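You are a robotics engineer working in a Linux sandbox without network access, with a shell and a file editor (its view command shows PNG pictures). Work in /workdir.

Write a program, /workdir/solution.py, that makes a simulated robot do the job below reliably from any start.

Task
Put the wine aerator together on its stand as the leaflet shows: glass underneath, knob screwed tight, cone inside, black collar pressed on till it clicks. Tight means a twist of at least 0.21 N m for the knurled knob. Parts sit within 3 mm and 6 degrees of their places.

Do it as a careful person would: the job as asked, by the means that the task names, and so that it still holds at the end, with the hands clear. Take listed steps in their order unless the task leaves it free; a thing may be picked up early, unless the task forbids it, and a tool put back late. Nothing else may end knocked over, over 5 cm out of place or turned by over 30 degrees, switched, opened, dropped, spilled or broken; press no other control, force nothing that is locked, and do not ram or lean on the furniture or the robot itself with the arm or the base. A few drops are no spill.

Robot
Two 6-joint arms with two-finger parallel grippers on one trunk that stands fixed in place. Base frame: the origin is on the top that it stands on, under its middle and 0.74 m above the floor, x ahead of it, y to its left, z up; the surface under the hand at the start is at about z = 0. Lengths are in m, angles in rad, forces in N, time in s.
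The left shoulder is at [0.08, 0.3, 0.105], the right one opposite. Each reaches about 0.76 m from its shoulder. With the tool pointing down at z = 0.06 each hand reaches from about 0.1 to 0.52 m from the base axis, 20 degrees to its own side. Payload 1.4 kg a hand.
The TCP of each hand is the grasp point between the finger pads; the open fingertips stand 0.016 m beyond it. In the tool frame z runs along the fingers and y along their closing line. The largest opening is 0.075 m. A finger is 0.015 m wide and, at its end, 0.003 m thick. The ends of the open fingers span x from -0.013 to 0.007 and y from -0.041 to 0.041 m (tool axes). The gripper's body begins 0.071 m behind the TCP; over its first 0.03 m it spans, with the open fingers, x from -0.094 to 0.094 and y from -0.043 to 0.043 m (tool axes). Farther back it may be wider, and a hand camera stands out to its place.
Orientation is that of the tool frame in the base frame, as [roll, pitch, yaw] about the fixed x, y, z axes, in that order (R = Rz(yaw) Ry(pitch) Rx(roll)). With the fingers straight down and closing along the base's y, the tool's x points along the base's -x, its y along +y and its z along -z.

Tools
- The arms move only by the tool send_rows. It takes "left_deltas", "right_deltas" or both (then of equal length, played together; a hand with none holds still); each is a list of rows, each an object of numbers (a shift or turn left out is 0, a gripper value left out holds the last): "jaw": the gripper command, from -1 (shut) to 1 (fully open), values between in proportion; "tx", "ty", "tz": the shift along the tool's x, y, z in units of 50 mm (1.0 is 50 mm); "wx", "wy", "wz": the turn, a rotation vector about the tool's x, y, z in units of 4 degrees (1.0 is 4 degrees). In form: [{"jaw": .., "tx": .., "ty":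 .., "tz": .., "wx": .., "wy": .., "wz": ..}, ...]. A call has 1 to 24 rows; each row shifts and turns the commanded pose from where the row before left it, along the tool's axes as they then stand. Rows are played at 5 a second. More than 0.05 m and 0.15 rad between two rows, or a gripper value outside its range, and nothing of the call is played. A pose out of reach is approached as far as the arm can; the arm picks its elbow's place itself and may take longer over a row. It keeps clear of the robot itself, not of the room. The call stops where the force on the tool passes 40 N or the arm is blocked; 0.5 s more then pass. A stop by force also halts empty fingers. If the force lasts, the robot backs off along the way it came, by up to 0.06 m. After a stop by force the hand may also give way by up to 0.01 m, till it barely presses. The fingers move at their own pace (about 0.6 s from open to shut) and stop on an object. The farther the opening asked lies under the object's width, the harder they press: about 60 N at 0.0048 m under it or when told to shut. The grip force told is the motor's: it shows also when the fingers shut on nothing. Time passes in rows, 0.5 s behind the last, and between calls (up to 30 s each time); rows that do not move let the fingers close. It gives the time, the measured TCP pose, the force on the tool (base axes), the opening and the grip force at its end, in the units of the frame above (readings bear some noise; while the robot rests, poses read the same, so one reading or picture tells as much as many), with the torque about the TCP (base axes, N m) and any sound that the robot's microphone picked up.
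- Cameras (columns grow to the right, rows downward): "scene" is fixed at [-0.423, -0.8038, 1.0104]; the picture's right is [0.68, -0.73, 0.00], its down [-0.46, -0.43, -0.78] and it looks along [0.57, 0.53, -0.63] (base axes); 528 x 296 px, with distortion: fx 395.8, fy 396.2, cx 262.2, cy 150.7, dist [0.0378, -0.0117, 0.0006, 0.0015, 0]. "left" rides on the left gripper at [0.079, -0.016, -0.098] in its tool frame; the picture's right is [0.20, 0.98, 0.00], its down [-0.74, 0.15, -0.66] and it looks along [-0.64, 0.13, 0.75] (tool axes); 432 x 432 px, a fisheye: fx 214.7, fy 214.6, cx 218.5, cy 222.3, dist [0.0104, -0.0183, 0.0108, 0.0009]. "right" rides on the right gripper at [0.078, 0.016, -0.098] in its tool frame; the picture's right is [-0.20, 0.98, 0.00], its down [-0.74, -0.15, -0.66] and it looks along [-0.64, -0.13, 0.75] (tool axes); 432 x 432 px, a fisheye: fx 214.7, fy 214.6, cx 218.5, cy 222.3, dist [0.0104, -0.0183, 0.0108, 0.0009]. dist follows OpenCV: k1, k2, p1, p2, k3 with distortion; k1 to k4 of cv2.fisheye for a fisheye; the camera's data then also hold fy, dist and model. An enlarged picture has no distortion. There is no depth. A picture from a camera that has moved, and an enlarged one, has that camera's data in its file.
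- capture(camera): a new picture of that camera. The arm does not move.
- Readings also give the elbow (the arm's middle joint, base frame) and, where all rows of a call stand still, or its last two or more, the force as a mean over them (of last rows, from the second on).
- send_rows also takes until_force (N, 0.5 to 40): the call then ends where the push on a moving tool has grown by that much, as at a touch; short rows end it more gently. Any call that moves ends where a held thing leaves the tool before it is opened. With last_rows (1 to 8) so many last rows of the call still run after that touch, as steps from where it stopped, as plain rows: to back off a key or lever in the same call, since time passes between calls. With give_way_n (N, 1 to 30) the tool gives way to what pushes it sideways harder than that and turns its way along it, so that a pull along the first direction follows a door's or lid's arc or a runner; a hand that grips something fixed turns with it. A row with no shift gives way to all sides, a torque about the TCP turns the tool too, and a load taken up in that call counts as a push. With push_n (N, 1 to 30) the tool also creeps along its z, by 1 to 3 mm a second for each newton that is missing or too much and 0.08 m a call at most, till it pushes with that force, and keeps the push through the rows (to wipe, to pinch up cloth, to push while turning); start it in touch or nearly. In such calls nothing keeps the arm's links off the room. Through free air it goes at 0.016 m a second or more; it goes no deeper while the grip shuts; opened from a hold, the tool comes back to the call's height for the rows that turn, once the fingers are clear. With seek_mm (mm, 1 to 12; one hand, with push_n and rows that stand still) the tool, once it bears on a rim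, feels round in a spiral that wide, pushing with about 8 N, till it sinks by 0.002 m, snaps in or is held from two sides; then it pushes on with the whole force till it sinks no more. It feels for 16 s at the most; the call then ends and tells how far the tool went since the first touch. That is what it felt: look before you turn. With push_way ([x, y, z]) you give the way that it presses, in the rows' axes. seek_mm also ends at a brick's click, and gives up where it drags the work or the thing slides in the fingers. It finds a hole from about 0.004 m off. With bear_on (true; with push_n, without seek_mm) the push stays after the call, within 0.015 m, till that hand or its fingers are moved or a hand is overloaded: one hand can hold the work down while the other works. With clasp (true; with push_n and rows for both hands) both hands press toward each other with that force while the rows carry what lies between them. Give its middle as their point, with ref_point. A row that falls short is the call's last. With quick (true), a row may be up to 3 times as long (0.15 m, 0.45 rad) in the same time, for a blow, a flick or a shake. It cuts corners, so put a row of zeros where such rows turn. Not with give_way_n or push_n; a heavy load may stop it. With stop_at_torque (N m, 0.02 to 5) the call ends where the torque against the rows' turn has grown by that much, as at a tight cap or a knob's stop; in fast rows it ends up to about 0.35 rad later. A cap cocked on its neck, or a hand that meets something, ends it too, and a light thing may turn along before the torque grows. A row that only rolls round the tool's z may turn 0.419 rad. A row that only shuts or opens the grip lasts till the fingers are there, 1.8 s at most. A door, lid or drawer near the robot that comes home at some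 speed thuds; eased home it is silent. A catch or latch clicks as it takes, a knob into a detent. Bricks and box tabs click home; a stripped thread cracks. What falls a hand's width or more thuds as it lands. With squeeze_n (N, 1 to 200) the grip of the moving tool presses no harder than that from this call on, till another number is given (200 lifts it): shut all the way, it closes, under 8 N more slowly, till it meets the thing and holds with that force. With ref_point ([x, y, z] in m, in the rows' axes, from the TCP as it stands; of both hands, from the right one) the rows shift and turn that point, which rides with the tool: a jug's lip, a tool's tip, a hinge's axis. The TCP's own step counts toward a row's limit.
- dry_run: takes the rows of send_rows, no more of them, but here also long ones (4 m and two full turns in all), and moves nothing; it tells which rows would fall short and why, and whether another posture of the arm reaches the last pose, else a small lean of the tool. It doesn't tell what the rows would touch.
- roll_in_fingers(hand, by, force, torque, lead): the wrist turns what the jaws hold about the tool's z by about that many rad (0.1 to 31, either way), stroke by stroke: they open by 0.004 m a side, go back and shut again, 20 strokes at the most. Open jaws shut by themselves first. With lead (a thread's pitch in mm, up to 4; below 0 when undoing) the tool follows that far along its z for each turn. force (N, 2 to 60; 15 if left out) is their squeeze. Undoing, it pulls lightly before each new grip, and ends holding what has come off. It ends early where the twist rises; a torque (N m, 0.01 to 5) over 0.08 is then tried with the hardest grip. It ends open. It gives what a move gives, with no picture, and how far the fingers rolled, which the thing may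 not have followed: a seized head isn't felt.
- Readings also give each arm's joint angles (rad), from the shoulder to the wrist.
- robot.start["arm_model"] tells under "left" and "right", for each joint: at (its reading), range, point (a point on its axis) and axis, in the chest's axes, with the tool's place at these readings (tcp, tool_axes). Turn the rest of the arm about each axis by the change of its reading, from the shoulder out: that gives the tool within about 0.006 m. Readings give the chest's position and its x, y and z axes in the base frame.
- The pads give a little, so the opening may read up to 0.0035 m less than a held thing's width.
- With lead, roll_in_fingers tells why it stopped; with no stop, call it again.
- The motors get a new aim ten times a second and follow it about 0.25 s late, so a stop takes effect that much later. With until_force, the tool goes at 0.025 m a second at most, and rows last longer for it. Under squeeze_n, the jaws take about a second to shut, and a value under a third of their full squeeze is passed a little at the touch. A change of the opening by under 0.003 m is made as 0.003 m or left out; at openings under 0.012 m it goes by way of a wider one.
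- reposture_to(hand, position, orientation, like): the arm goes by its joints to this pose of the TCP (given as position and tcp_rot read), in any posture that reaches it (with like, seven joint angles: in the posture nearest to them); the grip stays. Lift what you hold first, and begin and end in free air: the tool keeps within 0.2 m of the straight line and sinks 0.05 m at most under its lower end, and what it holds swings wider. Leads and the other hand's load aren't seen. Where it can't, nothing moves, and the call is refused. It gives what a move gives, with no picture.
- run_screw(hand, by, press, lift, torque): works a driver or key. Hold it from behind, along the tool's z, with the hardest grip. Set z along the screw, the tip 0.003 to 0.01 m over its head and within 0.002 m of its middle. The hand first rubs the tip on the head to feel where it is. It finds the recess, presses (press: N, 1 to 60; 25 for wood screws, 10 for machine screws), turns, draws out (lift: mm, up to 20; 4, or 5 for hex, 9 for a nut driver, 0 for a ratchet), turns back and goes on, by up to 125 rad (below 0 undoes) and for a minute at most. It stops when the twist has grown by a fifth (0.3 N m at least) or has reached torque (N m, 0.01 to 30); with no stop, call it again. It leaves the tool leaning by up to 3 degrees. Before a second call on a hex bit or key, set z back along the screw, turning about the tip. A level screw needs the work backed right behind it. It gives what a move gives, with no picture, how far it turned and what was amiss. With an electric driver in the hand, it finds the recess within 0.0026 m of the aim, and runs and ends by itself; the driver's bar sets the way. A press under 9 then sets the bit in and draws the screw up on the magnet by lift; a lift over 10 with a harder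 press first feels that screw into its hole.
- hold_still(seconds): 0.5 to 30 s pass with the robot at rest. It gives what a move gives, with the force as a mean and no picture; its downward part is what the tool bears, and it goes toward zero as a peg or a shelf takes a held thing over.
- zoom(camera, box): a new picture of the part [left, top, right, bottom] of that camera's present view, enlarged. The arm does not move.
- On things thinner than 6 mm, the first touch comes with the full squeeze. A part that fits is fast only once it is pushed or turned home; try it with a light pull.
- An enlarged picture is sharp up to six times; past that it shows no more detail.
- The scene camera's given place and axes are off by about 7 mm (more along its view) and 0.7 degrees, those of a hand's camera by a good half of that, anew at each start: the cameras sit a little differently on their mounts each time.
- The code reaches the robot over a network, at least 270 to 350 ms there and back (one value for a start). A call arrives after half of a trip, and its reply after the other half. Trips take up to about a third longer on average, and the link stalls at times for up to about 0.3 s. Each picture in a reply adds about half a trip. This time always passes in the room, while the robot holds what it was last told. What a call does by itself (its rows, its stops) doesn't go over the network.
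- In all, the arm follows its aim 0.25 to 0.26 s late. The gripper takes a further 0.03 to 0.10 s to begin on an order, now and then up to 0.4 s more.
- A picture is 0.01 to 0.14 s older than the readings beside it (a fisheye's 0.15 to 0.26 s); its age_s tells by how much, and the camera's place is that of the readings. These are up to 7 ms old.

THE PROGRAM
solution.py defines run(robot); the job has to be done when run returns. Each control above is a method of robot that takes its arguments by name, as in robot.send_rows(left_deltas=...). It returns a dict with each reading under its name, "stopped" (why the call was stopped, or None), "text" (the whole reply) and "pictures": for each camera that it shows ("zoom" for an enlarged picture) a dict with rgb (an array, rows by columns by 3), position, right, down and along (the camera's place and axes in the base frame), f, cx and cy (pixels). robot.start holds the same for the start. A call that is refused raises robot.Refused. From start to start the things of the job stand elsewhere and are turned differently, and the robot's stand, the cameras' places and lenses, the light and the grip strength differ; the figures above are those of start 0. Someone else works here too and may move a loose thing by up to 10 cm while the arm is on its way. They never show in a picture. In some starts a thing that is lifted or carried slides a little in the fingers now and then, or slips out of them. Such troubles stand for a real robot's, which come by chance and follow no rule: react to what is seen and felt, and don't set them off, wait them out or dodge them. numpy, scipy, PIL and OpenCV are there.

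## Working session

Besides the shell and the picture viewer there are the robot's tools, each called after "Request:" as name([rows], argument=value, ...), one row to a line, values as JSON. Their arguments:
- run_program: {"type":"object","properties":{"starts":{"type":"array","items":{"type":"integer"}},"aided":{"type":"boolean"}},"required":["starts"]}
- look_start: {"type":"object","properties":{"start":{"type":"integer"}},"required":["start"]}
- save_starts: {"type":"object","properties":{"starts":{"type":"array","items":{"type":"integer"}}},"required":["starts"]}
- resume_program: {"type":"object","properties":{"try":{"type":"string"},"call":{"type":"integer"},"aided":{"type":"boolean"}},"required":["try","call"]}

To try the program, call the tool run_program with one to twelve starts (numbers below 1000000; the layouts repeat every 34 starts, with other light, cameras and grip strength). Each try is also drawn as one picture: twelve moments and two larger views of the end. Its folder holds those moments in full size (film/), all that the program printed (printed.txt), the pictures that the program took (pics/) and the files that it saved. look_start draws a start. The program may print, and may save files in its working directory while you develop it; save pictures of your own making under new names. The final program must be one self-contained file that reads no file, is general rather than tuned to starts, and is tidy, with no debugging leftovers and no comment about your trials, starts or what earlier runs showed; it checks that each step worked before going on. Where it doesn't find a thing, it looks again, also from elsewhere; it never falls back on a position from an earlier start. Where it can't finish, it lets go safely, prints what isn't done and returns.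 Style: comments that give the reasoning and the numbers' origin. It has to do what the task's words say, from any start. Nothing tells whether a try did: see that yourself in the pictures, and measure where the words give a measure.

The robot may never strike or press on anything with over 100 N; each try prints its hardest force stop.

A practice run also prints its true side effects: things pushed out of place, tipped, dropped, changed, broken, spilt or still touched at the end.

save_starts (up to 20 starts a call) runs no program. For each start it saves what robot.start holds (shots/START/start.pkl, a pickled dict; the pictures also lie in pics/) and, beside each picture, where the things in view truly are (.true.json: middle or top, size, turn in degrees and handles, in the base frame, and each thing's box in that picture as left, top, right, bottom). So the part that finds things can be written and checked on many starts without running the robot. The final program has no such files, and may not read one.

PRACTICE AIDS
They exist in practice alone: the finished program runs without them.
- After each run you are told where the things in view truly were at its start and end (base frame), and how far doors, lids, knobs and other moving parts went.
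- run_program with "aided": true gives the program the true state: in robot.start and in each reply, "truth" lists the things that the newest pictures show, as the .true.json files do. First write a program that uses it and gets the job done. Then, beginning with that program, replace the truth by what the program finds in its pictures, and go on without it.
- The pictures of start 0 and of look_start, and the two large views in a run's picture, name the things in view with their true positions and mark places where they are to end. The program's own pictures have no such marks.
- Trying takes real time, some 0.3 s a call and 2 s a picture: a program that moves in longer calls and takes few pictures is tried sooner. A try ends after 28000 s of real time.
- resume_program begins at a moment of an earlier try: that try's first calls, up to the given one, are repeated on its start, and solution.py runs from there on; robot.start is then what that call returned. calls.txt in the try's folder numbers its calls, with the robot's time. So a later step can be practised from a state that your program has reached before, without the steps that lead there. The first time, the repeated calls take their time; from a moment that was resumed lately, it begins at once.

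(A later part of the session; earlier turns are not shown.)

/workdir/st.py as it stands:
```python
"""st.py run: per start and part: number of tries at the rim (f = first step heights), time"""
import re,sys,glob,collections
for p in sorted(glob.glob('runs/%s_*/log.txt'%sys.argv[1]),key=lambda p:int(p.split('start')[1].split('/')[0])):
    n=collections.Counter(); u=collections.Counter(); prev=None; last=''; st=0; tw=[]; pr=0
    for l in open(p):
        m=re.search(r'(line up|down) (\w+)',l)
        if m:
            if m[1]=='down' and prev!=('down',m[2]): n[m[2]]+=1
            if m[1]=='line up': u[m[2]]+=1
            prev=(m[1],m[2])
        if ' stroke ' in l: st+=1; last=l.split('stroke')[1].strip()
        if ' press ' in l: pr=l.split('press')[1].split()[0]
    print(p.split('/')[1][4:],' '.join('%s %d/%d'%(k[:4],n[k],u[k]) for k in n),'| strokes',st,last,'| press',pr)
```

Request:
run_program(starts=[102,103,104,105,106,107,108,109,110,111,112,113], aided=true)

```text
start 102: the program ran to its end; ended at 1622 s after 715 calls; force stops 0; side effects: none; picture: runs/043_start102/film.png
truly, at the start (base frame, m): slate base middle [0.355, 0.024, 0.03], turned -62.0 degrees; drip dish middle [0.272, 0.314, 0.009], turned 172.0 degrees; small tasting glass middle [0.368, -0.24, 0.037], turned -19.0 degrees; square column middle [0.171, 0.145, 0.01], turned 90.0 degrees; wooden arm middle [0.175, -0.076, 0.008], turned -15.0 degrees; aerator body middle [0.202, -0.16, 0.043], turned -178.0 degrees; spreader cone middle [0.561, -0.203, 0.023], turned 127.0 degrees; sediment sieve middle [0.348, -0.128, 0.012], turned 177.0 degrees; knurled knob middle [0.112, 0.18, 0.011], turned -41.0 degrees; pouring collar middle [0.414, -0.45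, 0.022], turned -85.0 degrees; wine aerator leaflet middle [0.573, 0.307, 0.133], turned -91.0 degrees
truly, at the end (base frame, m): slate base middle [0.355, 0.024, 0.03], turned -62.0 degrees; drip dish middle [0.374, -0.012, 0.029], turned 110.0 degrees; small tasting glass middle [0.374, -0.013, 0.061], turned 8.0 degrees; square column middle [0.332, 0.067, 0.1], turned -62.0 degrees; wooden arm middle [0.355, 0.024, 0.158], turned -62.0 degrees; aerator body middle [0.375, -0.013, 0.159], turned -150.0 degrees; sediment sieve middle [0.376, -0.014, 0.237], turned -174.0 degrees; knurled knob middle [0.332, 0.067, 0.178], turned -160.0 degrees; pouring collar middle [0.375, -0.013, 0.216], turned -26.0 degrees
Trouble: the right arm comes too near the robot itself
The aerator is put together.
715 1620s cpu 104 DONE 9 []

start 103: the program ran to its end; ended at 2029 s after 831 calls; force stops 0; side effects: none; picture: runs/043_start103/film.png
truly, at the start (base frame, m): slate base middle [0.216, -0.221, 0.03], turned 55.0 degrees; drip dish middle [0.092, -0.086, 0.009], turned 3.0 degrees; small tasting glass middle [0.666, -0.433, 0.037], turned 134.0 degrees; square column middle [0.142, -0.001, 0.01], turned 144.0 degrees; wooden arm middle [0.215, 0.064, 0.008], turned -59.0 degrees; aerator body middle [0.472, -0.173, 0.043], turned 5.0 degrees; spreader cone middle [0.369, -0.143, 0.023], turned 68.0 degrees; sediment sieve middle [0.553, -0.228, 0.012], turned 155.0 degrees; knurled knob middle [0.323, -0.088, 0.011], turned -133.0 degrees; pouring collar middle [0.491, -0.018, 0.022], turned 166.0 degrees; wine aerator leaflet middle [0.388, 0.286, 0.133], turned -45.0 degrees
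truly, at the end (base frame, m): slate base middle [0.198, -0.216, 0.03], turned 42.0 degrees; drip dish middle [0.229, -0.19, 0.029], turned -116.0 degrees; small tasting glass middle [0.229, -0.19, 0.061], turned 105.0 degrees; wooden arm middle [0.199, -0.217, 0.158], turned 41.0 degrees; sediment sieve middle [0.231, -0.189, 0.237], turned 171.0 degrees; knurled knob middle [0.162, -0.249, 0.178], turned -178.0 degrees; pouring collar middle [0.23, -0.189, 0.216], turned 165.0 degrees; wine aerator leaflet middle [0.388, 0.286, 0.133], turned -45.0 degrees
Trouble: the body is not where it was
The aerator is put together.
831 2027s cpu 127 DONE 9 ['body 2.3mm 1deg']

start 104: the program ran to its end; ended at 1741 s after 714 calls; force stops 0; side effects: none; picture: runs/043_start104/film.png
truly, at the start (base frame, m): slate base middle [0.379, -0.008, 0.03], turned -113.0 degrees; drip dish middle [0.395, 0.273, 0.009], turned 125.0 degrees; small tasting glass middle [0.234, -0.03, 0.037], turned -146.0 degrees; square column middle [0.304, 0.265, 0.01], turned 79.0 degrees; wooden arm middle [0.102, 0.128, 0.008], turned 133.0 degrees; aerator body middle [0.417, -0.373, 0.043], turned 73.0 degrees; spreader cone middle [0.344, -0.174, 0.023], turned 169.0 degrees; sediment sieve middle [0.464, -0.254, 0.012], turned 127.0 degrees; knurled knob middle [0.418, 0.164, 0.011], turned -24.0 degrees; pouring collar middle [0.168, -0.291, 0.022], turned 147.0 degrees; wine aerator leaflet middle [0.625, 0.308, 0.133], turned -89.0 degrees
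truly, at the end (base frame, m): slate base middle [0.379, -0.008, 0.03], turned -113.0 degrees; drip dish middle [0.363, -0.045, 0.029], turned 80.0 degrees; small tasting glass middle [0.364, -0.044, 0.061], turned -163.0 degrees; square column middle [0.398, 0.038, 0.1], turned -23.0 degrees; wooden arm middle [0.378, -0.007, 0.158], turned -114.0 degrees; sediment sieve middle [0.362, -0.045, 0.237], turned 155.0 degrees; knurled knob middle [0.398, 0.037, 0.178], turned -54.0 degrees; pouring collar middle [0.362, -0.045, 0.216], turned 139.0 degrees
The aerator is put together.
714 1739s cpu 111 DONE 9 []

start 105: the program ran to its end; ended at 1821 s after 752 calls; force stops 0; side effects: none; picture: runs/043_start105/film.png
truly, at the start (base frame, m): slate base middle [0.175, 0.039, 0.03], turned -90.0 degrees; drip dish middle [0.371, 0.154, 0.009], turned -173.0 degrees; small tasting glass middle [0.36, -0.301, 0.037], turned -81.0 degrees; square column middle [0.261, 0.284, 0.01], turned 128.0 degrees; wooden arm middle [0.37, 0.297, 0.008], turned -98.0 degrees; aerator body middle [0.3, -0.102, 0.043], turned -141.0 degrees; spreader cone middle [0.286, -0.257, 0.023], turned 11.0 degrees; sediment sieve middle [0.214, -0.418, 0.012], turned 107.0 degrees; knurled knob middle [0.246, -0.188, 0.011], turned -121.0 degrees; pouring collar middle [0.39, -0.073, 0.022], turned 154.0 degrees; wine aerator leaflet middle [0.642, 0.263, 0.133], turned -85.0 degrees
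truly, at the end (base frame, m): slate base middle [0.175, 0.039, 0.03], turned -90.0 degrees; drip dish middle [0.176, -0.001, 0.029], turned 154.0 degrees; small tasting glass middle [0.176, -0.002, 0.061], turned -12.0 degrees; square column middle [0.176, 0.088, 0.1], turned -90.0 degrees; wooden arm middle [0.175, 0.039, 0.158], turned -91.0 degrees; aerator body middle [0.175, -0.002, 0.159], turned -129.0 degrees; sediment sieve middle [0.175, -0.002, 0.237], turned -80.0 degrees; knurled knob middle [0.176, 0.088, 0.178], turned -135.0 degrees; pouring collar middle [0.175, -0.003, 0.216], turned -172.0 degrees
Trouble: the dish is not where it was
The aerator is put together.
752 1820s cpu 132 DONE 9 []

start 106: the program ran to its end; ended at 1913 s after 1006 calls; force stops 0; side effects: none; picture: runs/043_start106/film.png
truly, at the start (base frame, m): slate base middle [0.199, -0.025, 0.03], turned -18.0 degrees; drip dish middle [0.427, 0.238, 0.009], turned 130.0 degrees; small tasting glass middle [0.364, 0.045, 0.037], turned 154.0 degrees; square column middle [0.154, 0.219, 0.01], turned 107.0 degrees; wooden arm middle [0.259, 0.234, 0.008], turned -99.0 degrees; aerator body middle [0.438, -0.174, 0.043], turned -66.0 degrees; spreader cone middle [0.293, -0.184, 0.023], turned -3.0 degrees; sediment sieve middle [0.572, -0.2, 0.012], turned 13.0 degrees; knurled knob middle [0.379, 0.116, 0.011], turned 64.0 degrees; pouring collar middle [0.359, -0.077, 0.022], turned -157.0 degrees; wine aerator leaflet middle [0.636, 0.292, 0.133], turned -98.0 degrees
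truly, at the end (base frame, m): slate base middle [0.199, -0.025, 0.03], turned -18.0 degrees; drip dish middle [0.178, -0.029, 0.048], turned 58.0 degrees; small tasting glass middle [0.495, -0.022, 0.037], turned -170.0 degrees; square column middle [0.154, 0.219, 0.01], turned 107.0 degrees; wooden arm middle [0.259, 0.234, 0.008], turned -99.0 degrees; aerator body middle [0.438, -0.174, 0.043], turned -66.0 degrees; spreader cone middle [0.293, -0.184, 0.023], turned -3.0 degrees; sediment sieve middle [0.572, -0.2, 0.012], turned 13.0 degrees; knurled knob middle [0.379, 0.116, 0.011], turned 64.0 degrees; pouring collar middle [0.359, -0.077, 0.022], turned -157.0 degrees
Trouble: the left arm stopped: stopped in row 4 (left hand): the held thing left the tool; the commanded pose is now the measured 
Trouble: the glass has shifted in the fingers
Trouble: the dish is not where it was
Trouble: the glass stands on the rim of its seat
Not done: glass, column, arm, knob, body, cone, collar, sieve.
1006 1912s cpu 174 DONE 1 ['dish 62.7mm 132deg', 'glass 320.0mm 0deg', 'column 245.5mm 90deg', 'arm 305.3mm 0deg', 'knob 308.4mm 0

start 107: the program ran to its end; ended at 1633 s after 730 calls; force stops 0; side effects: none; picture: runs/043_start107/film.png
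truly, at the start (base frame, m): slate base middle [0.319, -0.006, 0.03], turned -1.0 degrees; drip dish middle [0.372, 0.372, 0.009], turned 138.0 degrees; small tasting glass middle [0.434, -0.308, 0.037], turned -79.0 degrees; square column middle [0.256, 0.236, 0.01], turned 87.0 degrees; wooden arm middle [0.066, 0.14, 0.008], turned -177.0 degrees; aerator body middle [0.271, -0.14, 0.043], turned -12.0 degrees; spreader cone middle [0.394, -0.392, 0.023], turned 148.0 degrees; sediment sieve middle [0.2, -0.238, 0.012], turned -145.0 degrees; knurled knob middle [0.131, 0.012, 0.011], turned -49.0 degrees; pouring collar middle [0.359, -0.126, 0.022], turned -87.0 degrees; wine aerator leaflet middle [0.581, 0.33, 0.133], turned -84.0 degrees
truly, at the end (base frame, m): slate base middle [0.319, -0.006, 0.03], turned -1.0 degrees; drip dish middle [0.36, -0.007, 0.029], turned 86.0 degrees; small tasting glass middle [0.361, -0.008, 0.061], turned -27.0 degrees; square column middle [0.27, -0.006, 0.1], turned -91.0 degrees; wooden arm middle [0.319, -0.007, 0.158], turned -2.0 degrees; aerator body middle [0.36, -0.009, 0.159], turned 4.0 degrees; sediment sieve middle [0.361, -0.009, 0.237], turned -76.0 degrees; knurled knob middle [0.27, -0.006, 0.178], turned -88.0 degrees; pouring collar middle [0.361, -0.009, 0.216], turned -82.0 degrees; wine aerator leaflet middle [0.581, 0.33, 0.133], turned -84.0 degrees
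Trouble: the glass has shifted in the fingers
The aerator is put together.
730 1631s cpu 129 DONE 9 ['body 2.5mm 1deg']

start 108: the program ran to its end; ended at 1618 s after 698 calls; force stops 0; side effects: none; picture: runs/043_start108/film.png
truly, at the start (base frame, m): slate base middle [0.238, -0.046, 0.03], turned -167.0 degrees; drip dish middle [0.312, 0.097, 0.009], turned 52.0 degrees; small tasting glass middle [0.226, -0.224, 0.037], turned -66.0 degrees; square column middle [0.269, 0.285, 0.01], turned 124.0 degrees; wooden arm middle [0.431, 0.009, 0.008], turned 66.0 degrees; aerator body middle [0.267, -0.453, 0.043], turned 64.0 degrees; spreader cone middle [0.333, -0.163, 0.023], turned 50.0 degrees; sediment sieve middle [0.406, -0.145, 0.012], turned -177.0 degrees; knurled knob middle [0.362, 0.188, 0.011], turned -64.0 degrees; pouring collar middle [0.501, -0.297, 0.022], turned -13.0 degrees; wine aerator leaflet middle [0.629, 0.23, 0.133], turned -82.0 degrees
truly, at the end (base frame, m): slate base middle [0.238, -0.046, 0.03], turned -168.0 degrees; drip dish middle [0.198, -0.054, 0.029], turned 21.0 degrees; small tasting glass middle [0.199, -0.054, 0.061], turned -60.0 degrees; square column middle [0.286, -0.035, 0.1], turned -78.0 degrees; wooden arm middle [0.237, -0.045, 0.158], turned -168.0 degrees; aerator body middle [0.197, -0.054, 0.159], turned 161.0 degrees; sediment sieve middle [0.197, -0.053, 0.237], turned -169.0 degrees; knurled knob middle [0.285, -0.035, 0.178], turned -85.0 degrees; pouring collar middle [0.197, -0.054, 0.216], turned 54.0 degrees; wine aerator leaflet middle [0.629, 0.23, 0.133], turned -82.0 degrees
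The aerator is put together.
698 1617s cpu 119 DONE 9 ['knob 2.2mm 1deg']

start 109: the program ran to its end; ended at 2841 s after 1131 calls; force stops 0; side effects: none; picture: runs/043_start109/film.png
truly, at the start (base frame, m): slate base middle [0.281, -0.061, 0.03], turned 147.0 degrees; drip dish middle [0.47, 0.02, 0.009], turned -118.0 degrees; small tasting glass middle [0.353, -0.227, 0.037], turned -79.0 degrees; square column middle [0.26, 0.133, 0.01], turned 90.0 degrees; wooden arm middle [0.341, 0.166, 0.008], turned -90.0 degrees; aerator body middle [0.519, -0.305, 0.043], turned -54.0 degrees; spreader cone middle [0.223, -0.239, 0.023], turned 68.0 degrees; sediment sieve middle [0.48, -0.173, 0.012], turned 37.0 degrees; knurled knob middle [0.126, 0.069, 0.011], turned -112.0 degrees; pouring collar middle [0.229, -0.452, 0.022], turned -46.0 degrees; wine aerator leaflet middle [0.657, 0.101, 0.133], turned -93.0 degrees
truly, at the end (base frame, m): slate base middle [0.281, -0.062, 0.03], turned 147.0 degrees; drip dish middle [0.248, -0.04, 0.029], turned -85.0 degrees; small tasting glass middle [0.247, -0.038, 0.061], turned -36.0 degrees; square column middle [0.322, -0.089, 0.1], turned -123.0 degrees; wooden arm middle [0.281, -0.061, 0.158], turned 145.0 degrees; aerator body middle [0.248, -0.037, 0.159], turned -1.0 degrees; sediment sieve middle [0.248, -0.037, 0.237], turned 78.0 degrees; knurled knob middle [0.321, -0.089, 0.178], turned -171.0 degrees; pouring collar middle [0.248, -0.037, 0.216], turned 94.0 degrees
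Trouble: the left hand does not get round the dish
Trouble: the knob binds before it is down
The aerator is put together.
1131 2839s cpu 165 DONE 9 ['glass 2.3mm 0deg', 'knob 2.2mm 1deg', 'body 3.3mm 1deg']

start 110: the program ran to its end; ended at 1731 s after 781 calls; force stops 0; side effects: none; picture: runs/043_start110/film.png
truly, at the start (base frame, m): slate base middle [0.275, 0.017, 0.03], turned -70.0 degrees; drip dish middle [0.432, 0.452, 0.009], turned 110.0 degrees; small tasting glass middle [0.443, 0.008, 0.037], turned -134.0 degrees; square column middle [0.257, 0.333, 0.01], turned 98.0 degrees; wooden arm middle [0.435, 0.271, 0.008], turned 109.0 degrees; aerator body middle [0.515, -0.095, 0.043], turned 114.0 degrees; spreader cone middle [0.173, -0.236, 0.023], turned 130.0 degrees; sediment sieve middle [0.427, -0.236, 0.012], turned 26.0 degrees; knurled knob middle [0.467, 0.163, 0.011], turned 73.0 degrees; pouring collar middle [0.418, -0.13, 0.022], turned 119.0 degrees; wine aerator leaflet middle [0.621, 0.397, 0.133], turned -93.0 degrees
truly, at the end (base frame, m): slate base middle [0.275, 0.017, 0.03], turned -70.0 degrees; drip dish middle [0.289, -0.021, 0.029], turned 30.0 degrees; small tasting glass middle [0.289, -0.021, 0.061], turned -121.0 degrees; square column middle [0.258, 0.063, 0.1], turned -70.0 degrees; wooden arm middle [0.275, 0.017, 0.158], turned -70.0 degrees; aerator body middle [0.289, -0.022, 0.159], turned 141.0 degrees; sediment sieve middle [0.289, -0.023, 0.237], turned 65.0 degrees; knurled knob middle [0.258, 0.062, 0.178], turned 30.0 degrees; pouring collar middle [0.289, -0.023, 0.216], turned 141.0 degrees
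The aerator is put together.
781 1729s cpu 133 DONE 9 ['knob 2.2mm 1deg']

start 111: the program ran to its end; ended at 1406 s after 695 calls; force stops 0; side effects: none; picture: runs/043_start111/film.png
truly, at the start (base frame, m): slate base middle [0.322, -0.259, 0.03], turned 84.0 degrees; drip dish middle [0.459, -0.222, 0.009], turned -101.0 degrees; small tasting glass middle [0.136, -0.226, 0.037], turned 168.0 degrees; square column middle [0.244, 0.065, 0.01], turned 79.0 degrees; wooden arm middle [0.118, 0.013, 0.008], turned -97.0 degrees; aerator body middle [0.141, -0.377, 0.043], turned -137.0 degrees; spreader cone middle [0.189, -0.608, 0.023], turned -179.0 degrees; sediment sieve middle [0.349, -0.433, 0.012], turned -152.0 degrees; knurled knob middle [0.46, 0.037, 0.011], turned 30.0 degrees; pouring collar middle [0.336, -0.079, 0.022], turned 176.0 degrees; wine aerator leaflet middle [0.654, -0.028, 0.133], turned -86.0 degrees
truly, at the end (base frame, m): slate base middle [0.322, -0.259, 0.03], turned 84.0 degrees; drip dish middle [0.326, -0.218, 0.029], turned -99.0 degrees; small tasting glass middle [0.326, -0.217, 0.061], turned -140.0 degrees; square column middle [0.317, -0.308, 0.1], turned -96.0 degrees; wooden arm middle [0.322, -0.26, 0.158], turned 83.0 degrees; aerator body middle [0.141, -0.377, 0.043], turned -137.0 degrees; spreader cone middle [0.189, -0.608, 0.023], turned -179.0 degrees; sediment sieve middle [0.349, -0.433, 0.012], turned -152.0 degrees; knurled knob middle [0.317, -0.308, 0.177], turned -17.0 degrees; pouring collar middle [0.336, -0.079, 0.022], turned 176.0 degrees
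Trouble: the glass is not where it was
Trouble: the right arm stopped: stopped in row 11 (right hand): the held thing left the tool; the commanded pose is now the measur
Trouble: the right arm stopped: stopped in row 6 (right hand): the held thing left the tool; the commanded pose is now the measure
Trouble: no way is found to bring the body to its place
Not done: body, cone, collar, sieve.
695 1404s cpu 100 DONE 5 ['body 269.6mm 0deg', 'cone 241.9mm 0deg', 'collar 364.6mm 0deg', 'sieve 355.6mm 0deg']

start 112: the program ran to its end; ended at 1873 s after 832 calls; force stops 0; side effects: none; picture: runs/043_start112/film.png
truly, at the start (base frame, m): slate base middle [0.232, 0.084, 0.03], turned 140.0 degrees; drip dish middle [0.597, 0.273, 0.009], turned -2.0 degrees; small tasting glass middle [0.342, -0.139, 0.037], turned -63.0 degrees; square column middle [0.261, 0.295, 0.01], turned 70.0 degrees; wooden arm middle [0.424, 0.229, 0.008], turned -174.0 degrees; aerator body middle [0.283, -0.077, 0.043], turned 0.0 degrees; spreader cone middle [-0.005, -0.179, 0.023], turned 23.0 degrees; sediment sieve middle [0.175, -0.097, 0.012], turned 138.0 degrees; knurled knob middle [0.477, 0.117, 0.011], turned 12.0 degrees; pouring collar middle [0.382, -0.003, 0.022], turned 139.0 degrees; wine aerator leaflet middle [0.658, -0.01, 0.133], turned -146.0 degrees
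truly, at the end (base frame, m): slate base middle [0.232, 0.084, 0.03], turned 140.0 degrees; drip dish middle [0.202, 0.11, 0.029], turned -33.0 degrees; small tasting glass middle [0.202, 0.111, 0.061], turned -29.0 degrees; square column middle [0.27, 0.052, 0.1], turned -40.0 degrees; wooden arm middle [0.232, 0.084, 0.158], turned 140.0 degrees; aerator body middle [0.201, 0.11, 0.159], turned 30.0 degrees; sediment sieve middle [0.201, 0.11, 0.237], turned -157.0 degrees; knurled knob middle [0.27, 0.052, 0.178], turned -23.0 degrees; pouring collar middle [0.201, 0.11, 0.216], turned 169.0 degrees
Trouble: the column is not where it was
The aerator is put together.
832 1871s cpu 144 DONE 9 []

start 113: the program ran to its end; ended at 1710 s after 727 calls; force stops 0; side effects: none; picture: runs/043_start113/film.png
truly, at the start (base frame, m): slate base middle [0.346, -0.102, 0.03], turned 82.0 degrees; drip dish middle [0.369, 0.323, 0.009], turned 151.0 degrees; small tasting glass middle [0.383, -0.351, 0.037], turned 71.0 degrees; square column middle [0.242, 0.148, 0.01], turned 92.0 degrees; wooden arm middle [0.099, 0.05, 0.008], turned -100.0 degrees; aerator body middle [0.141, -0.462, 0.043], turned 73.0 degrees; spreader cone middle [0.252, -0.425, 0.023], turned 160.0 degrees; sediment sieve middle [0.482, -0.226, 0.012], turned -97.0 degrees; knurled knob middle [0.447, 0.104, 0.011], turned -65.0 degrees; pouring collar middle [0.158, -0.106, 0.022], turned 23.0 degrees; wine aerator leaflet middle [0.635, 0.077, 0.133], turned -98.0 degrees
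truly, at the end (base frame, m): slate base middle [0.346, -0.102, 0.03], turned 82.0 degrees; drip dish middle [0.352, -0.062, 0.029], turned 116.0 degrees; small tasting glass middle [0.351, -0.063, 0.061], turned 119.0 degrees; square column middle [0.339, -0.151, 0.1], turned -8.0 degrees; wooden arm middle [0.346, -0.102, 0.158], turned 81.0 degrees; aerator body middle [0.353, -0.062, 0.159], turned -148.0 degrees; sediment sieve middle [0.353, -0.062, 0.237], turned -65.0 degrees; knurled knob middle [0.339, -0.15, 0.178], turned -86.0 degrees; pouring collar middle [0.353, -0.061, 0.216], turned 51.0 degrees
The aerator is put together.
727 1708s cpu 107 DONE 9 []
```

```bash
cd /workdir; python st.py 043; grep -v "^      fit\|sighted" runs/043_start106/log.txt | cut -c1-170 | head -90
```

```text
start102 dish 1/4 glas 1/3 colu 1/4 arm 1/6 knob 1/3 body 1/2 cone 1/1 coll 1/5 siev 1/3 | strokes 22 True 146.5 -37 0.4 | press 12
start103 dish 1/1 glas 1/4 colu 1/6 arm 1/3 knob 1/2 body 1/1 cone 1/2 coll 1/4 siev 1/1 | strokes 38 True 145.6 13 0.33 | press 20
start104 dish 1/3 glas 1/3 colu 1/4 arm 1/3 knob 1/2 body 1/3 cone 1/2 coll 1/4 siev 1/2 | strokes 22 True 146.4 -47 0.35 | press 16
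start105 dish 1/4 glas 1/4 colu 1/2 arm 1/3 knob 1/1 body 1/1 cone 1/1 coll 1/6 siev 1/3 | strokes 22 True 145.5 -37 0.37 | press 20
start106 dish 1/1 glas 48/89 | strokes 0  | press 0
start107 dish 1/3 glas 1/5 colu 1/4 arm 1/2 knob 1/1 body 1/1 cone 1/3 coll 1/5 siev 1/2 | strokes 23 True 146.3 43 0.33 | press 16
start108 dish 1/3 glas 1/2 colu 1/2 arm 1/3 knob 1/3 body 1/2 cone 1/3 coll 1/3 siev 1/3 | strokes 22 True 146.0 -47 0.45 | press 12
start109 dish 1/1 glas 1/3 colu 1/5 arm 1/5 knob 1/3 body 1/2 cone 1/2 coll 1/2 siev 1/1 | strokes 90 True 147.4 33 0.42 | press 16
start110 dish 1/2 glas 1/4 colu 1/4 arm 1/3 knob 1/1 body 1/2 cone 1/2 coll 1/5 siev 1/2 | strokes 24 True 146.6 23 0.41 | press 16
start111 dish 1/2 glas 1/4 colu 1/5 arm 1/3 knob 1/1 | strokes 22 True 146.0 -47 0.36 | press 0
start112 dish 3/4 glas 1/7 colu 1/4 arm 1/2 knob 1/2 body 1/6 cone 1/4 coll 1/6 siev 1/1 | strokes 24 True 146.9 23 0.35 | press 16
start113 dish 1/2 glas 1/3 colu 1/4 arm 1/3 knob 1/2 body 1/2 cone 1/1 coll 1/6 siev 1/1 | strokes 23 True 145.7 33 0.39 | press 12
  2    0s cpu   1 scan scene ['base', 'dish', 'glass', 'column', 'arm', 'knob', 'body', 'cone', 'collar', 'sieve', 'leaflet']
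 40    0s cpu  18 FOUND base None [ -3. -10.   1.] tilt 0/0
 40    0s cpu  18 FOUND dish None [-7. -9. -1.] tilt 0/0
 40    0s cpu  18 FOUND glass None [ -5. -10.  -0.] tilt 0/0
 40    0s cpu  18 FOUND column None [ -6. -12.   0.] tilt 90/90
 40    0s cpu  18 FOUND arm None [ -7. -11.   0.] tilt 0/0
 40    0s cpu  18 FOUND knob None [ -6. -10.   0.] tilt 0/0
 40    0s cpu  18 FOUND body None [-4. -8. -0.] tilt 0/0
 40    0s cpu  18 FOUND cone None [-2. -9. -1.] tilt 0/0
 40    0s cpu  18 FOUND collar None [-4. -9.  0.] tilt 0/0
 40    0s cpu  18 FOUND sieve None [-3. -7. -0.] tilt 0/0
 40    0s cpu  18 FOUND leaflet None [ 4. -9. -0.] tilt 0/0
 40    0s cpu  25 plan dish 1.1 left False
   TEXT 53 stopped in row 4 (left hand): the held thing left the tool; the commanded pose is now the measured one
Trouble: the left arm stopped: stopped in row 4 (left hand): the held thing left the tool; the commanded pose is now the measured one
 53   80s cpu  27 scan scene ['dish']
 60   80s cpu  27 scan left ['dish']
 67   80s cpu  29 FOUND dish None [-5. -5. -0.] tilt 0/0
 67   80s cpu  29 plan dish 2.1 left False
 87  131s cpu  33 line up dish [0.  0.1 1.3] [-0.3  0.  -0.2]
 89  138s cpu  34 down dish 0.0 0 [-0.1  0.4  0.6] [-0.1 -0.1  0. ]
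 93  149s cpu  34 seated? dish [-0.   0.4 -0.1] [-0.1 -0.1  0. ]
 93  149s cpu  35 plan glass 0.7 left False
   MOVED 106 dish [0.237, -0.037, 0.029] -> [0.234, -0.039, 0.038] 73.0 71.0 tilt 20
Trouble: the glass has shifted in the fingers
109  187s cpu  38 plan glass 1.3 left False
   MOVED 110 dish [0.234, -0.039, 0.038] -> [0.177, -0.027, 0.048] 71.0 59.0 tilt 131
Trouble: the dish is not where it was
115  195s cpu  40 scan scene ['dish']
123  195s cpu  41 scan left ['dish']
130  195s cpu  42 scan right ['dish']
139  222s cpu  44 scan scene ['dish']
161  222s cpu  45 scan right ['dish']
174  222s cpu  47 FOUND dish base [ 60.  -8. -28.] tilt 0/131
184  276s cpu  49 plan glass 1.0 left False
206  321s cpu  52 line up glass [-2.2  0.2 -1.4] [ 0.4  0.5 -0.1]
210  327s cpu  53 line up glass [-0.8  0.1 -0.1] [ 0.2  0.2 -0. ]
212  332s cpu  53 line up glass [-0.7  0.1  0.7] [-0.   0.3 -0.1]
214  337s cpu  53 down glass 7.0 0 [ 2.  -1.9  9.9] [-0.5 -0.4  0.1]
216  342s cpu  54 down glass 9.9 1.5 [ 0.5 -0.  10. ] [-0.1 -0.2 -0. ]
218  347s cpu  54 down glass 10.0 3 [0.4 0.7 9.8] [-0.1 -0.   0.3]
222  352s cpu  55 line up glass [ 0.8 -1.2  0.7] [-0.1  0.  -0.1]
226  358s cpu  55 line up glass [-0.1  0.6 -0.2] [ 0.1 -0.1 -0.1]
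228  364s cpu  55 down glass 7.0 0 [ 1.4 -2.6 10.2] [-0.6 -0.5  0. ]
230  369s cpu  56 down glass 10.2 1.5 [ 0.9 -1.1 10. ] [-0.2 -0.1 -0.1]
232  374s cpu  56 down glass 10.0 3 [ 0.7 -0.8  9.6] [-0.3 -0.2 -0.2]
236  379s cpu  57 line up glass [ 0.7 -0.8  1.3] [-0.1 -0.   0.1]
240  384s cpu  57 line up glass [ 0.2  0.8 -0. ] [0.4 0.3 0.1]
242  391s cpu  57 down glass 7.0 0 [ 1.4 -1.8 10.4] [-0.6 -0.5 -0.1]
244  396s cpu  58 down glass 10.4 1.5 [-0.2 -1.2 10.5] [-0.  -0.2 -0.1]
246  401s cpu  58 down glass 10.5 3 [ 0.7 -0.7 10.6] [ 0.  -0.1  0.1]
250  406s cpu  59 line up glass [-0.9  1.  -0.6] [-0.  -0.1 -0. ]
254  411s cpu  59 line up glass [ 0.3 -0.5  0. ] [ 0.2 -0.3  0. ]
256  418s cpu  59 down glass 7.0 0 [ 2.  -3.3 10.3] [-0.7 -0.6 -0.1]
258  422s cpu  60 down glass 10.3 1.5 [ 0.2 -0.7 10.5] [-0.1 -0.2 -0.2]
260  428s cpu  60 down glass 10.5 3 [-0.1  0.1 10.6] [-0.  -0.1 -0.2]
264  433s cpu  61 line up glass [ 0.7 -0.3  0.8] [-0.2  0.   0.2]
266  439s cpu  61 down glass 7.0 0 [ 1.2 -2.2 10.4] [-0.6 -0.5 -0.1]
268  444s cpu  61 down glass 10.4 1.5 [ 0.5  0.2 10.3] [ 0.1 -0.1  0.1]
270  449s cpu  62 down glass 10.3 3 [0.7 1.  9.9] [ 0.2 -0.1  0.1]
274  455s cpu  62 line up glass [-0.5 -0.9  0.2] [ 0.2  0.5 -0.1]
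278  460s cpu  63 line up glass [-0.6  0.4 -0.4] [-0.1 -0.1 -0.1]
280  466s cpu  63 down glass 7.0 0 [ 1.6 -1.7 10.5] [-0.6 -0.3 -0. ]
282  471s cpu  64 down glass 10.5 1.5 [ 0.7  1.5 10.6] [ 0.2 -0.2 -0. ]
284  476s cpu  64 down glass 10.6 3 [ 0.2  1.9 10.2] [0.4 0.1 0.1]
288  482s cpu  65 line up glass [-0.  -0.2 -0.4] [-0.1 -0.  -0. ]
290  488s cpu  65 down glass 7.0 0 [ 1.6 -2.8 10.3] [-0.8 -0.3 -0. ]
292  493s cpu  65 down glass 10.3 1.5 [ 0.  -1.6 10.2] [-0.4 -0.1 -0.1]
294  498s cpu  66 down glass 10.2 3 [ 0.6 -0.   9.9] [ 0.1 -0.1  0.1]
298  504s cpu  66 line up glass [-0.5  0.1  0.1] [-0.  -0.1 -0. ]
300  510s cpu  67 down glass 7.0 0 [ 1.6 -3.  10.4] [-0.7 -0.4  0. ]
302  515s cpu  67 down glass 10.4 1.5 [ 0.6 -1.3 10.6] [-0.1 -0.3 -0.1]
304  520s cpu  67 down glass 10.6 3 [-0.8 -0.3  9.9] [-0.2 -0.  -0.1]
Trouble: the glass stands on the rim of its seat
305  526s cpu  67 plan glass 1.1 left False
315  538s cpu  70 line up glass [-0.8  1.9 -1.8] [0.5 0.4 0. ]
319  543s cpu  70 line up glass [ 0.9 -1.1  1.1] [-0.2 -0.2  0.1]
321  549s cpu  70 line up glass [-0.2  0.   0.1] [ 0.2 -0.1  0.1]
323  554s cpu  71 down glass 7.0 0 [ 1.9 -2.3 10.5] [-0.5 -0.5  0.2]
325  559s cpu  71 down glass 10.5 1.5 [ 0.7  0.5 10.7] [ 0.1 -0.1  0.2]
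327  563s cpu  71 down glass 10.7 3 [-0.7  0.5 10.2] [ 0.3 -0.   0.1]
331  569s cpu  72 line up glass [-0.6  0.7 -0. ] [-0.2  0.  -0. ]
335  574s cpu  72 line up glass [ 0.3  0.4 -0.5] [-0.1 -0.1 -0. ]
337  580s cpu  73 down glass 7.0 0 [ 0.4 -1.5 10.3] [-0.7 -0.4  0.1]
339  585s cpu  73 down glass 10.3 1.5 [-0.4  0.4 10.6] [-0.1 -0.1  0.1]
341  590s cpu  74 down glass 10.6 3 [-1.   0.9 10. ] [0.3 0.  0.1]
345  595s cpu  74 line up glass [ 0.2 -1.5  0.3] [-0.1 -0.2 -0. ]
349  601s cpu  74 line up glass [-0.2  1.1 -0.8] [ 0.1 -0.1 -0.2]
351  606s cpu  75 line up glass [0.5 0.3 0.2] [-0.   0.1 -0.1]
353  611s cpu  75 down glass 7.0 0 [ 1.8 -2.6  9.8] [-0.7 -0.4  0. ]
```

```bash
cd /workdir && grep -n "" runs/043_start106/log.txt | awk -F: '/plan glass 0.7/{p=1} p{print; n++} n>48{exit}' | cut -c1-170; sed -n 95,116p runs/043_start106/calls.txt | cut -c1-150; ls runs/043_start106/film | head -20
```

```text
103: 93  149s cpu  35 plan glass 0.7 left False
104:      fit60@96 left glass q=0.34 m=2.2 n=380 move [ 2.4  0.9 -1.4 -0.2 -0.6  0.1] vs truth [ 2.  2. -2.]
105:      fit61@98 left glass q=0.31 m=2.5 n=426 move [-0.8 -1.4 -0.2 -0.3  0.3 -0.1] vs truth [ 0.  0. -1.]
106:      fit62@100 left glass q=0.33 m=1.5 n=451 move [-0.4 -0.7 -0.6  0.1  0.6 -0. ] vs truth [ 1.  1. -1.]
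107:      fit63@102 left glass q=0.32 m=1.1 n=466 move [ 0.2  0.3 -0.3  0.   0.4  0. ] vs truth [ 2.  2. -1.]
108:      fit64@105 left glass q=0.30 m=0.5 n=372 move [ 0.2 -0.3 -0.  -0.1  0.6  0. ] vs truth [ 3.  2. -0.]
109:      fit65@105 left glass q=0.30 m=0.2 n=372 move [ 0.2 -0.3 -0.1 -0.1  0.8  0. ] vs truth [ 3.  2. -0.]
110:   MOVED 106 dish [0.237, -0.037, 0.029] -> [0.234, -0.039, 0.038] 73.0 71.0 tilt 20
111:      fit66@108 left glass q=0.05 m=1.1 n=386 move [ 1.  -1.4  0.4 -0.7 -0.8 -0.1] vs truth [-8.  4. 24.]
112:      fit67@108 left glass q=0.18 m=18.1 n=386 move [ 13.8 -13.6  -7.9 -15.4 -14.   -1.8] vs truth [-3.  2. 13.]
113:      fit68@109 left glass q=0.06 m=0.8 n=308 move [ 0.9 -1.2  0.4 -0.8 -0.7 -0.1] vs truth [-8.  5. 24.]
114:      fit69@109 left glass q=0.22 m=4.7 n=308 move [ 18.3 -17.3 -18.6 -13.9 -11.5  -1.7] vs truth [ 3. -3.  3.]
115:Trouble: the glass has shifted in the fingers
116:109  187s cpu  38 plan glass 1.3 left False
117:   MOVED 110 dish [0.234, -0.039, 0.038] -> [0.177, -0.027, 0.048] 71.0 59.0 tilt 131
118:      fit70@111 left glass q=0.34 m=15.2 n=442 move [ 1.7 -4.3  1.1 -5.  -3.3  0.5] vs truth [2. 0. 1.]
119:      fit71@112 left base q=0.38 m=0.9 n=845 move [ 0.6 -0.5  0.8 -0.4 -0.3 -0.1] vs truth [2. 0. 2.]
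120:      fit72@113 left dish q=0.05 m=0.0 n=900 move [-0.1  0.   0.  -0.   0.  -0. ] vs truth [ 62.  -9. -19.]
121:      fit73@113 left dish q=0.08 m=10.8 n=900 move [-4.3  6.6  3.6 -1.4 -2.6  2.1] vs truth [ 57.  -2. -16.]
122:      fit74@114 left dish q=0.05 m=1.1 n=900 move [-0.9  0.3  1.2 -0.   0.  -0. ] vs truth [ 61.  -8. -18.]
123:      fit75@114 left dish q=0.08 m=10.6 n=900 move [-4.3  6.6  3.7 -1.5 -2.5  2.3] vs truth [ 57.  -2. -16.]
124:      fit76@115 scene dish q=0.06 m=0.0 n=146 move [ 0.2 -0.2 -1.2  0.   0.  -0. ] vs truth [ 62.  -9. -21.]
125:      fit77@115 scene dish q=0.05 m=3.6 n=146 move [-6.   5.5  0.3 -0.1 -0.2  1.5] vs truth [ 56.  -3. -19.]
126:Trouble: the dish is not where it was
127:115  195s cpu  40 scan scene ['dish']
128:      fit78@121 scene dish q=0.04 m=0.0 n=269 move [-0.5  1.1  0.  -0.   0.   0. ] vs truth [  71. -130.  -39.]
129:121  195s cpu  40 sighted scene dish [ 0.248 -0.158] [(0.04, 'dish')]
130:      fit79@122 scene dish q=0.02 m=0.3 n=285 move [ 2.1 -2.2  0.4  0.   0.   0. ] vs truth [-27. 103. -39.]
131:122  195s cpu  40 sighted scene dish [0.148 0.078] [(0.02, 'dish')]
132:      fit80@123 scene dish q=0.03 m=0.8 n=191 move [-1.9  5.4  0.6  0.  -0.   0. ] vs truth [  48. -100.  -39.]
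133:123  195s cpu  41 sighted scene dish [ 0.227 -0.132] [(0.02, 'dish')]
134:123  195s cpu  41 scan left ['dish']
135:      fit81@124 left base q=0.33 m=0.8 n=717 move [-0.4 -0.2  0.  -0.   0.1 -0. ] vs truth [1. 1. 1.]
136:      fit82@124 left arm q=0.01 m=0.0 n=41 move [-0.  0. -0. -0. -0.  0.] vs truth [-2.  0.  0.]
137:      fit83@124 left collar q=0.39 m=0.1 n=68 move [ 0.1 -0.6 -0.  -0.1 -0.  -0.1] vs truth [-0.  2.  1.]
138:      fit84@130 left dish q=0.03 m=0.7 n=696 move [-1.7  6.2 -0.   0.  -0.  -0. ] vs truth [  83. -103.  -40.]
139:130  195s cpu  42 sighted left dish [ 0.262 -0.136] [(0.03, 'dish')]
140:130  195s cpu  42 scan right ['dish']
141:      fit85@131 right body q=0.22 m=0.1 n=58 move [-4.8  1.7 -3.2  0.1  0.7  0. ] vs truth [-1.  5. -6.]
142:      fit86@131 right collar q=0.10 m=0.0 n=29 move [-0.1 -0.1  0.1 -0.   0.   0. ] vs truth [-0.  1.  4.]
143:      fit87@131 right column q=0.05 m=0.0 n=26 move [ 0.6 -0.  -0.1 -0.   0.1 -0. ] vs truth [-1. -1. -0.]
144:      fit88@134 right dish q=0.03 m=0.0 n=258 move [ 0.2  0.2  0.3 -0.  -0.   0. ] vs truth [ 203. -105.  -39.]
145:134  195s cpu  42 sighted right dish [ 0.38  -0.132] [(0.03, 'dish')]
146:      fit89@135 right dish q=0.04 m=0.8 n=376 move [ 5.6  0.8 -0.  -0.   0.  -0. ] vs truth [ 182. -122.  -40.]
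147:135  195s cpu  43 sighted right dish [ 0.354 -0.149] [(0.03, 'dish')]
148:      fit90@136 scene dish q=0.07 m=0.0 n=147 move [-0.5  0.1  0.7  0.2  0.   0. ] vs truth [ 61.  -8. -19.]
149:      fit91@137 left dish q=0.11 m=11.0 n=829 move [-1.8  3.1 -2.7 -0.6 -2.6  0. ] vs truth [ 59.  -5. -22.]
150:139  222s cpu  44 scan scene ['dish']
151:      fit92@159 scene dish q=0.07 m=0.2 n=213 move [ 0.7  2.6 -1.  -0.  -0.   0. ] vs truth [-283.  410.  -41.]
95 157.2 s send_rows
96 157.6 s zoom
97 162.2 s send_rows
98 162.6 s zoom
99 167.4 s send_rows
100 167.8 s zoom
101 171.6 s send_rows
102 171.9 s zoom
103 174.4 s send_rows
104 179.2 s send_rows
105 179.6 s zoom
106 185.8 s send_rows
107 187.0 s send_rows
108 187.4 s zoom
109 188.4 s zoom
110 194.8 s send_rows
111 195.1 s zoom
112 195.8 s zoom
113 196.6 s zoom
114 197.7 s zoom
115 198.8 s zoom
116 199.5 s capture
00_0s.png
01_59s.png
02_119s.png
03_196s.png
04_285s.png
05_455s.png
06_704s.png
07_874s.png
08_1075s.png
09_1327s.png
10_1731s.png
11_1913s.png
```

```bash
cd /workdir && wc -l src/*.py && cat mk.sh rs.sh
```

```text
   103 src/belief.py
    94 src/body.py
    50 src/cam.py
   241 src/find.py
   183 src/fit.py
   416 src/job.py
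   126 src/kin.py
    21 src/parts.py
   349 src/plan.py
   229 src/rig.py
   118 src/shape.py
    77 src/spec.py
   141 src/spot.py
  2148 total
#!/bin/bash
# usage: mk.sh [exp files...]  -> solution.py (core + dev files)
cat src/{kin,cam,shape,parts,body,spec,fit,belief,plan,rig,spot,find,job}.py "$@" > solution.py
#!/bin/bash
# usage: rs.sh RUN CALL NSTEPS  -> solution.py that goes on from a checkpoint until NSTEPS steps are done
cat > exp/resume.py <<F
class Enough(BaseException): pass
def run(robot):
    class K(J):
        def advance(j,name):
            if len(j.done)>=$3: raise Enough
            super().advance(name)
        def find_fingers(j,h): pass
    def f():
        j=restore(dev(K),robot,'$1',$2); j.planner.caution=1
        try: finish(j)
        except Enough: pass
    logged(f)
F
./mk.sh exp/util.py exp/harness.py exp/e17.py exp/resume.py
```

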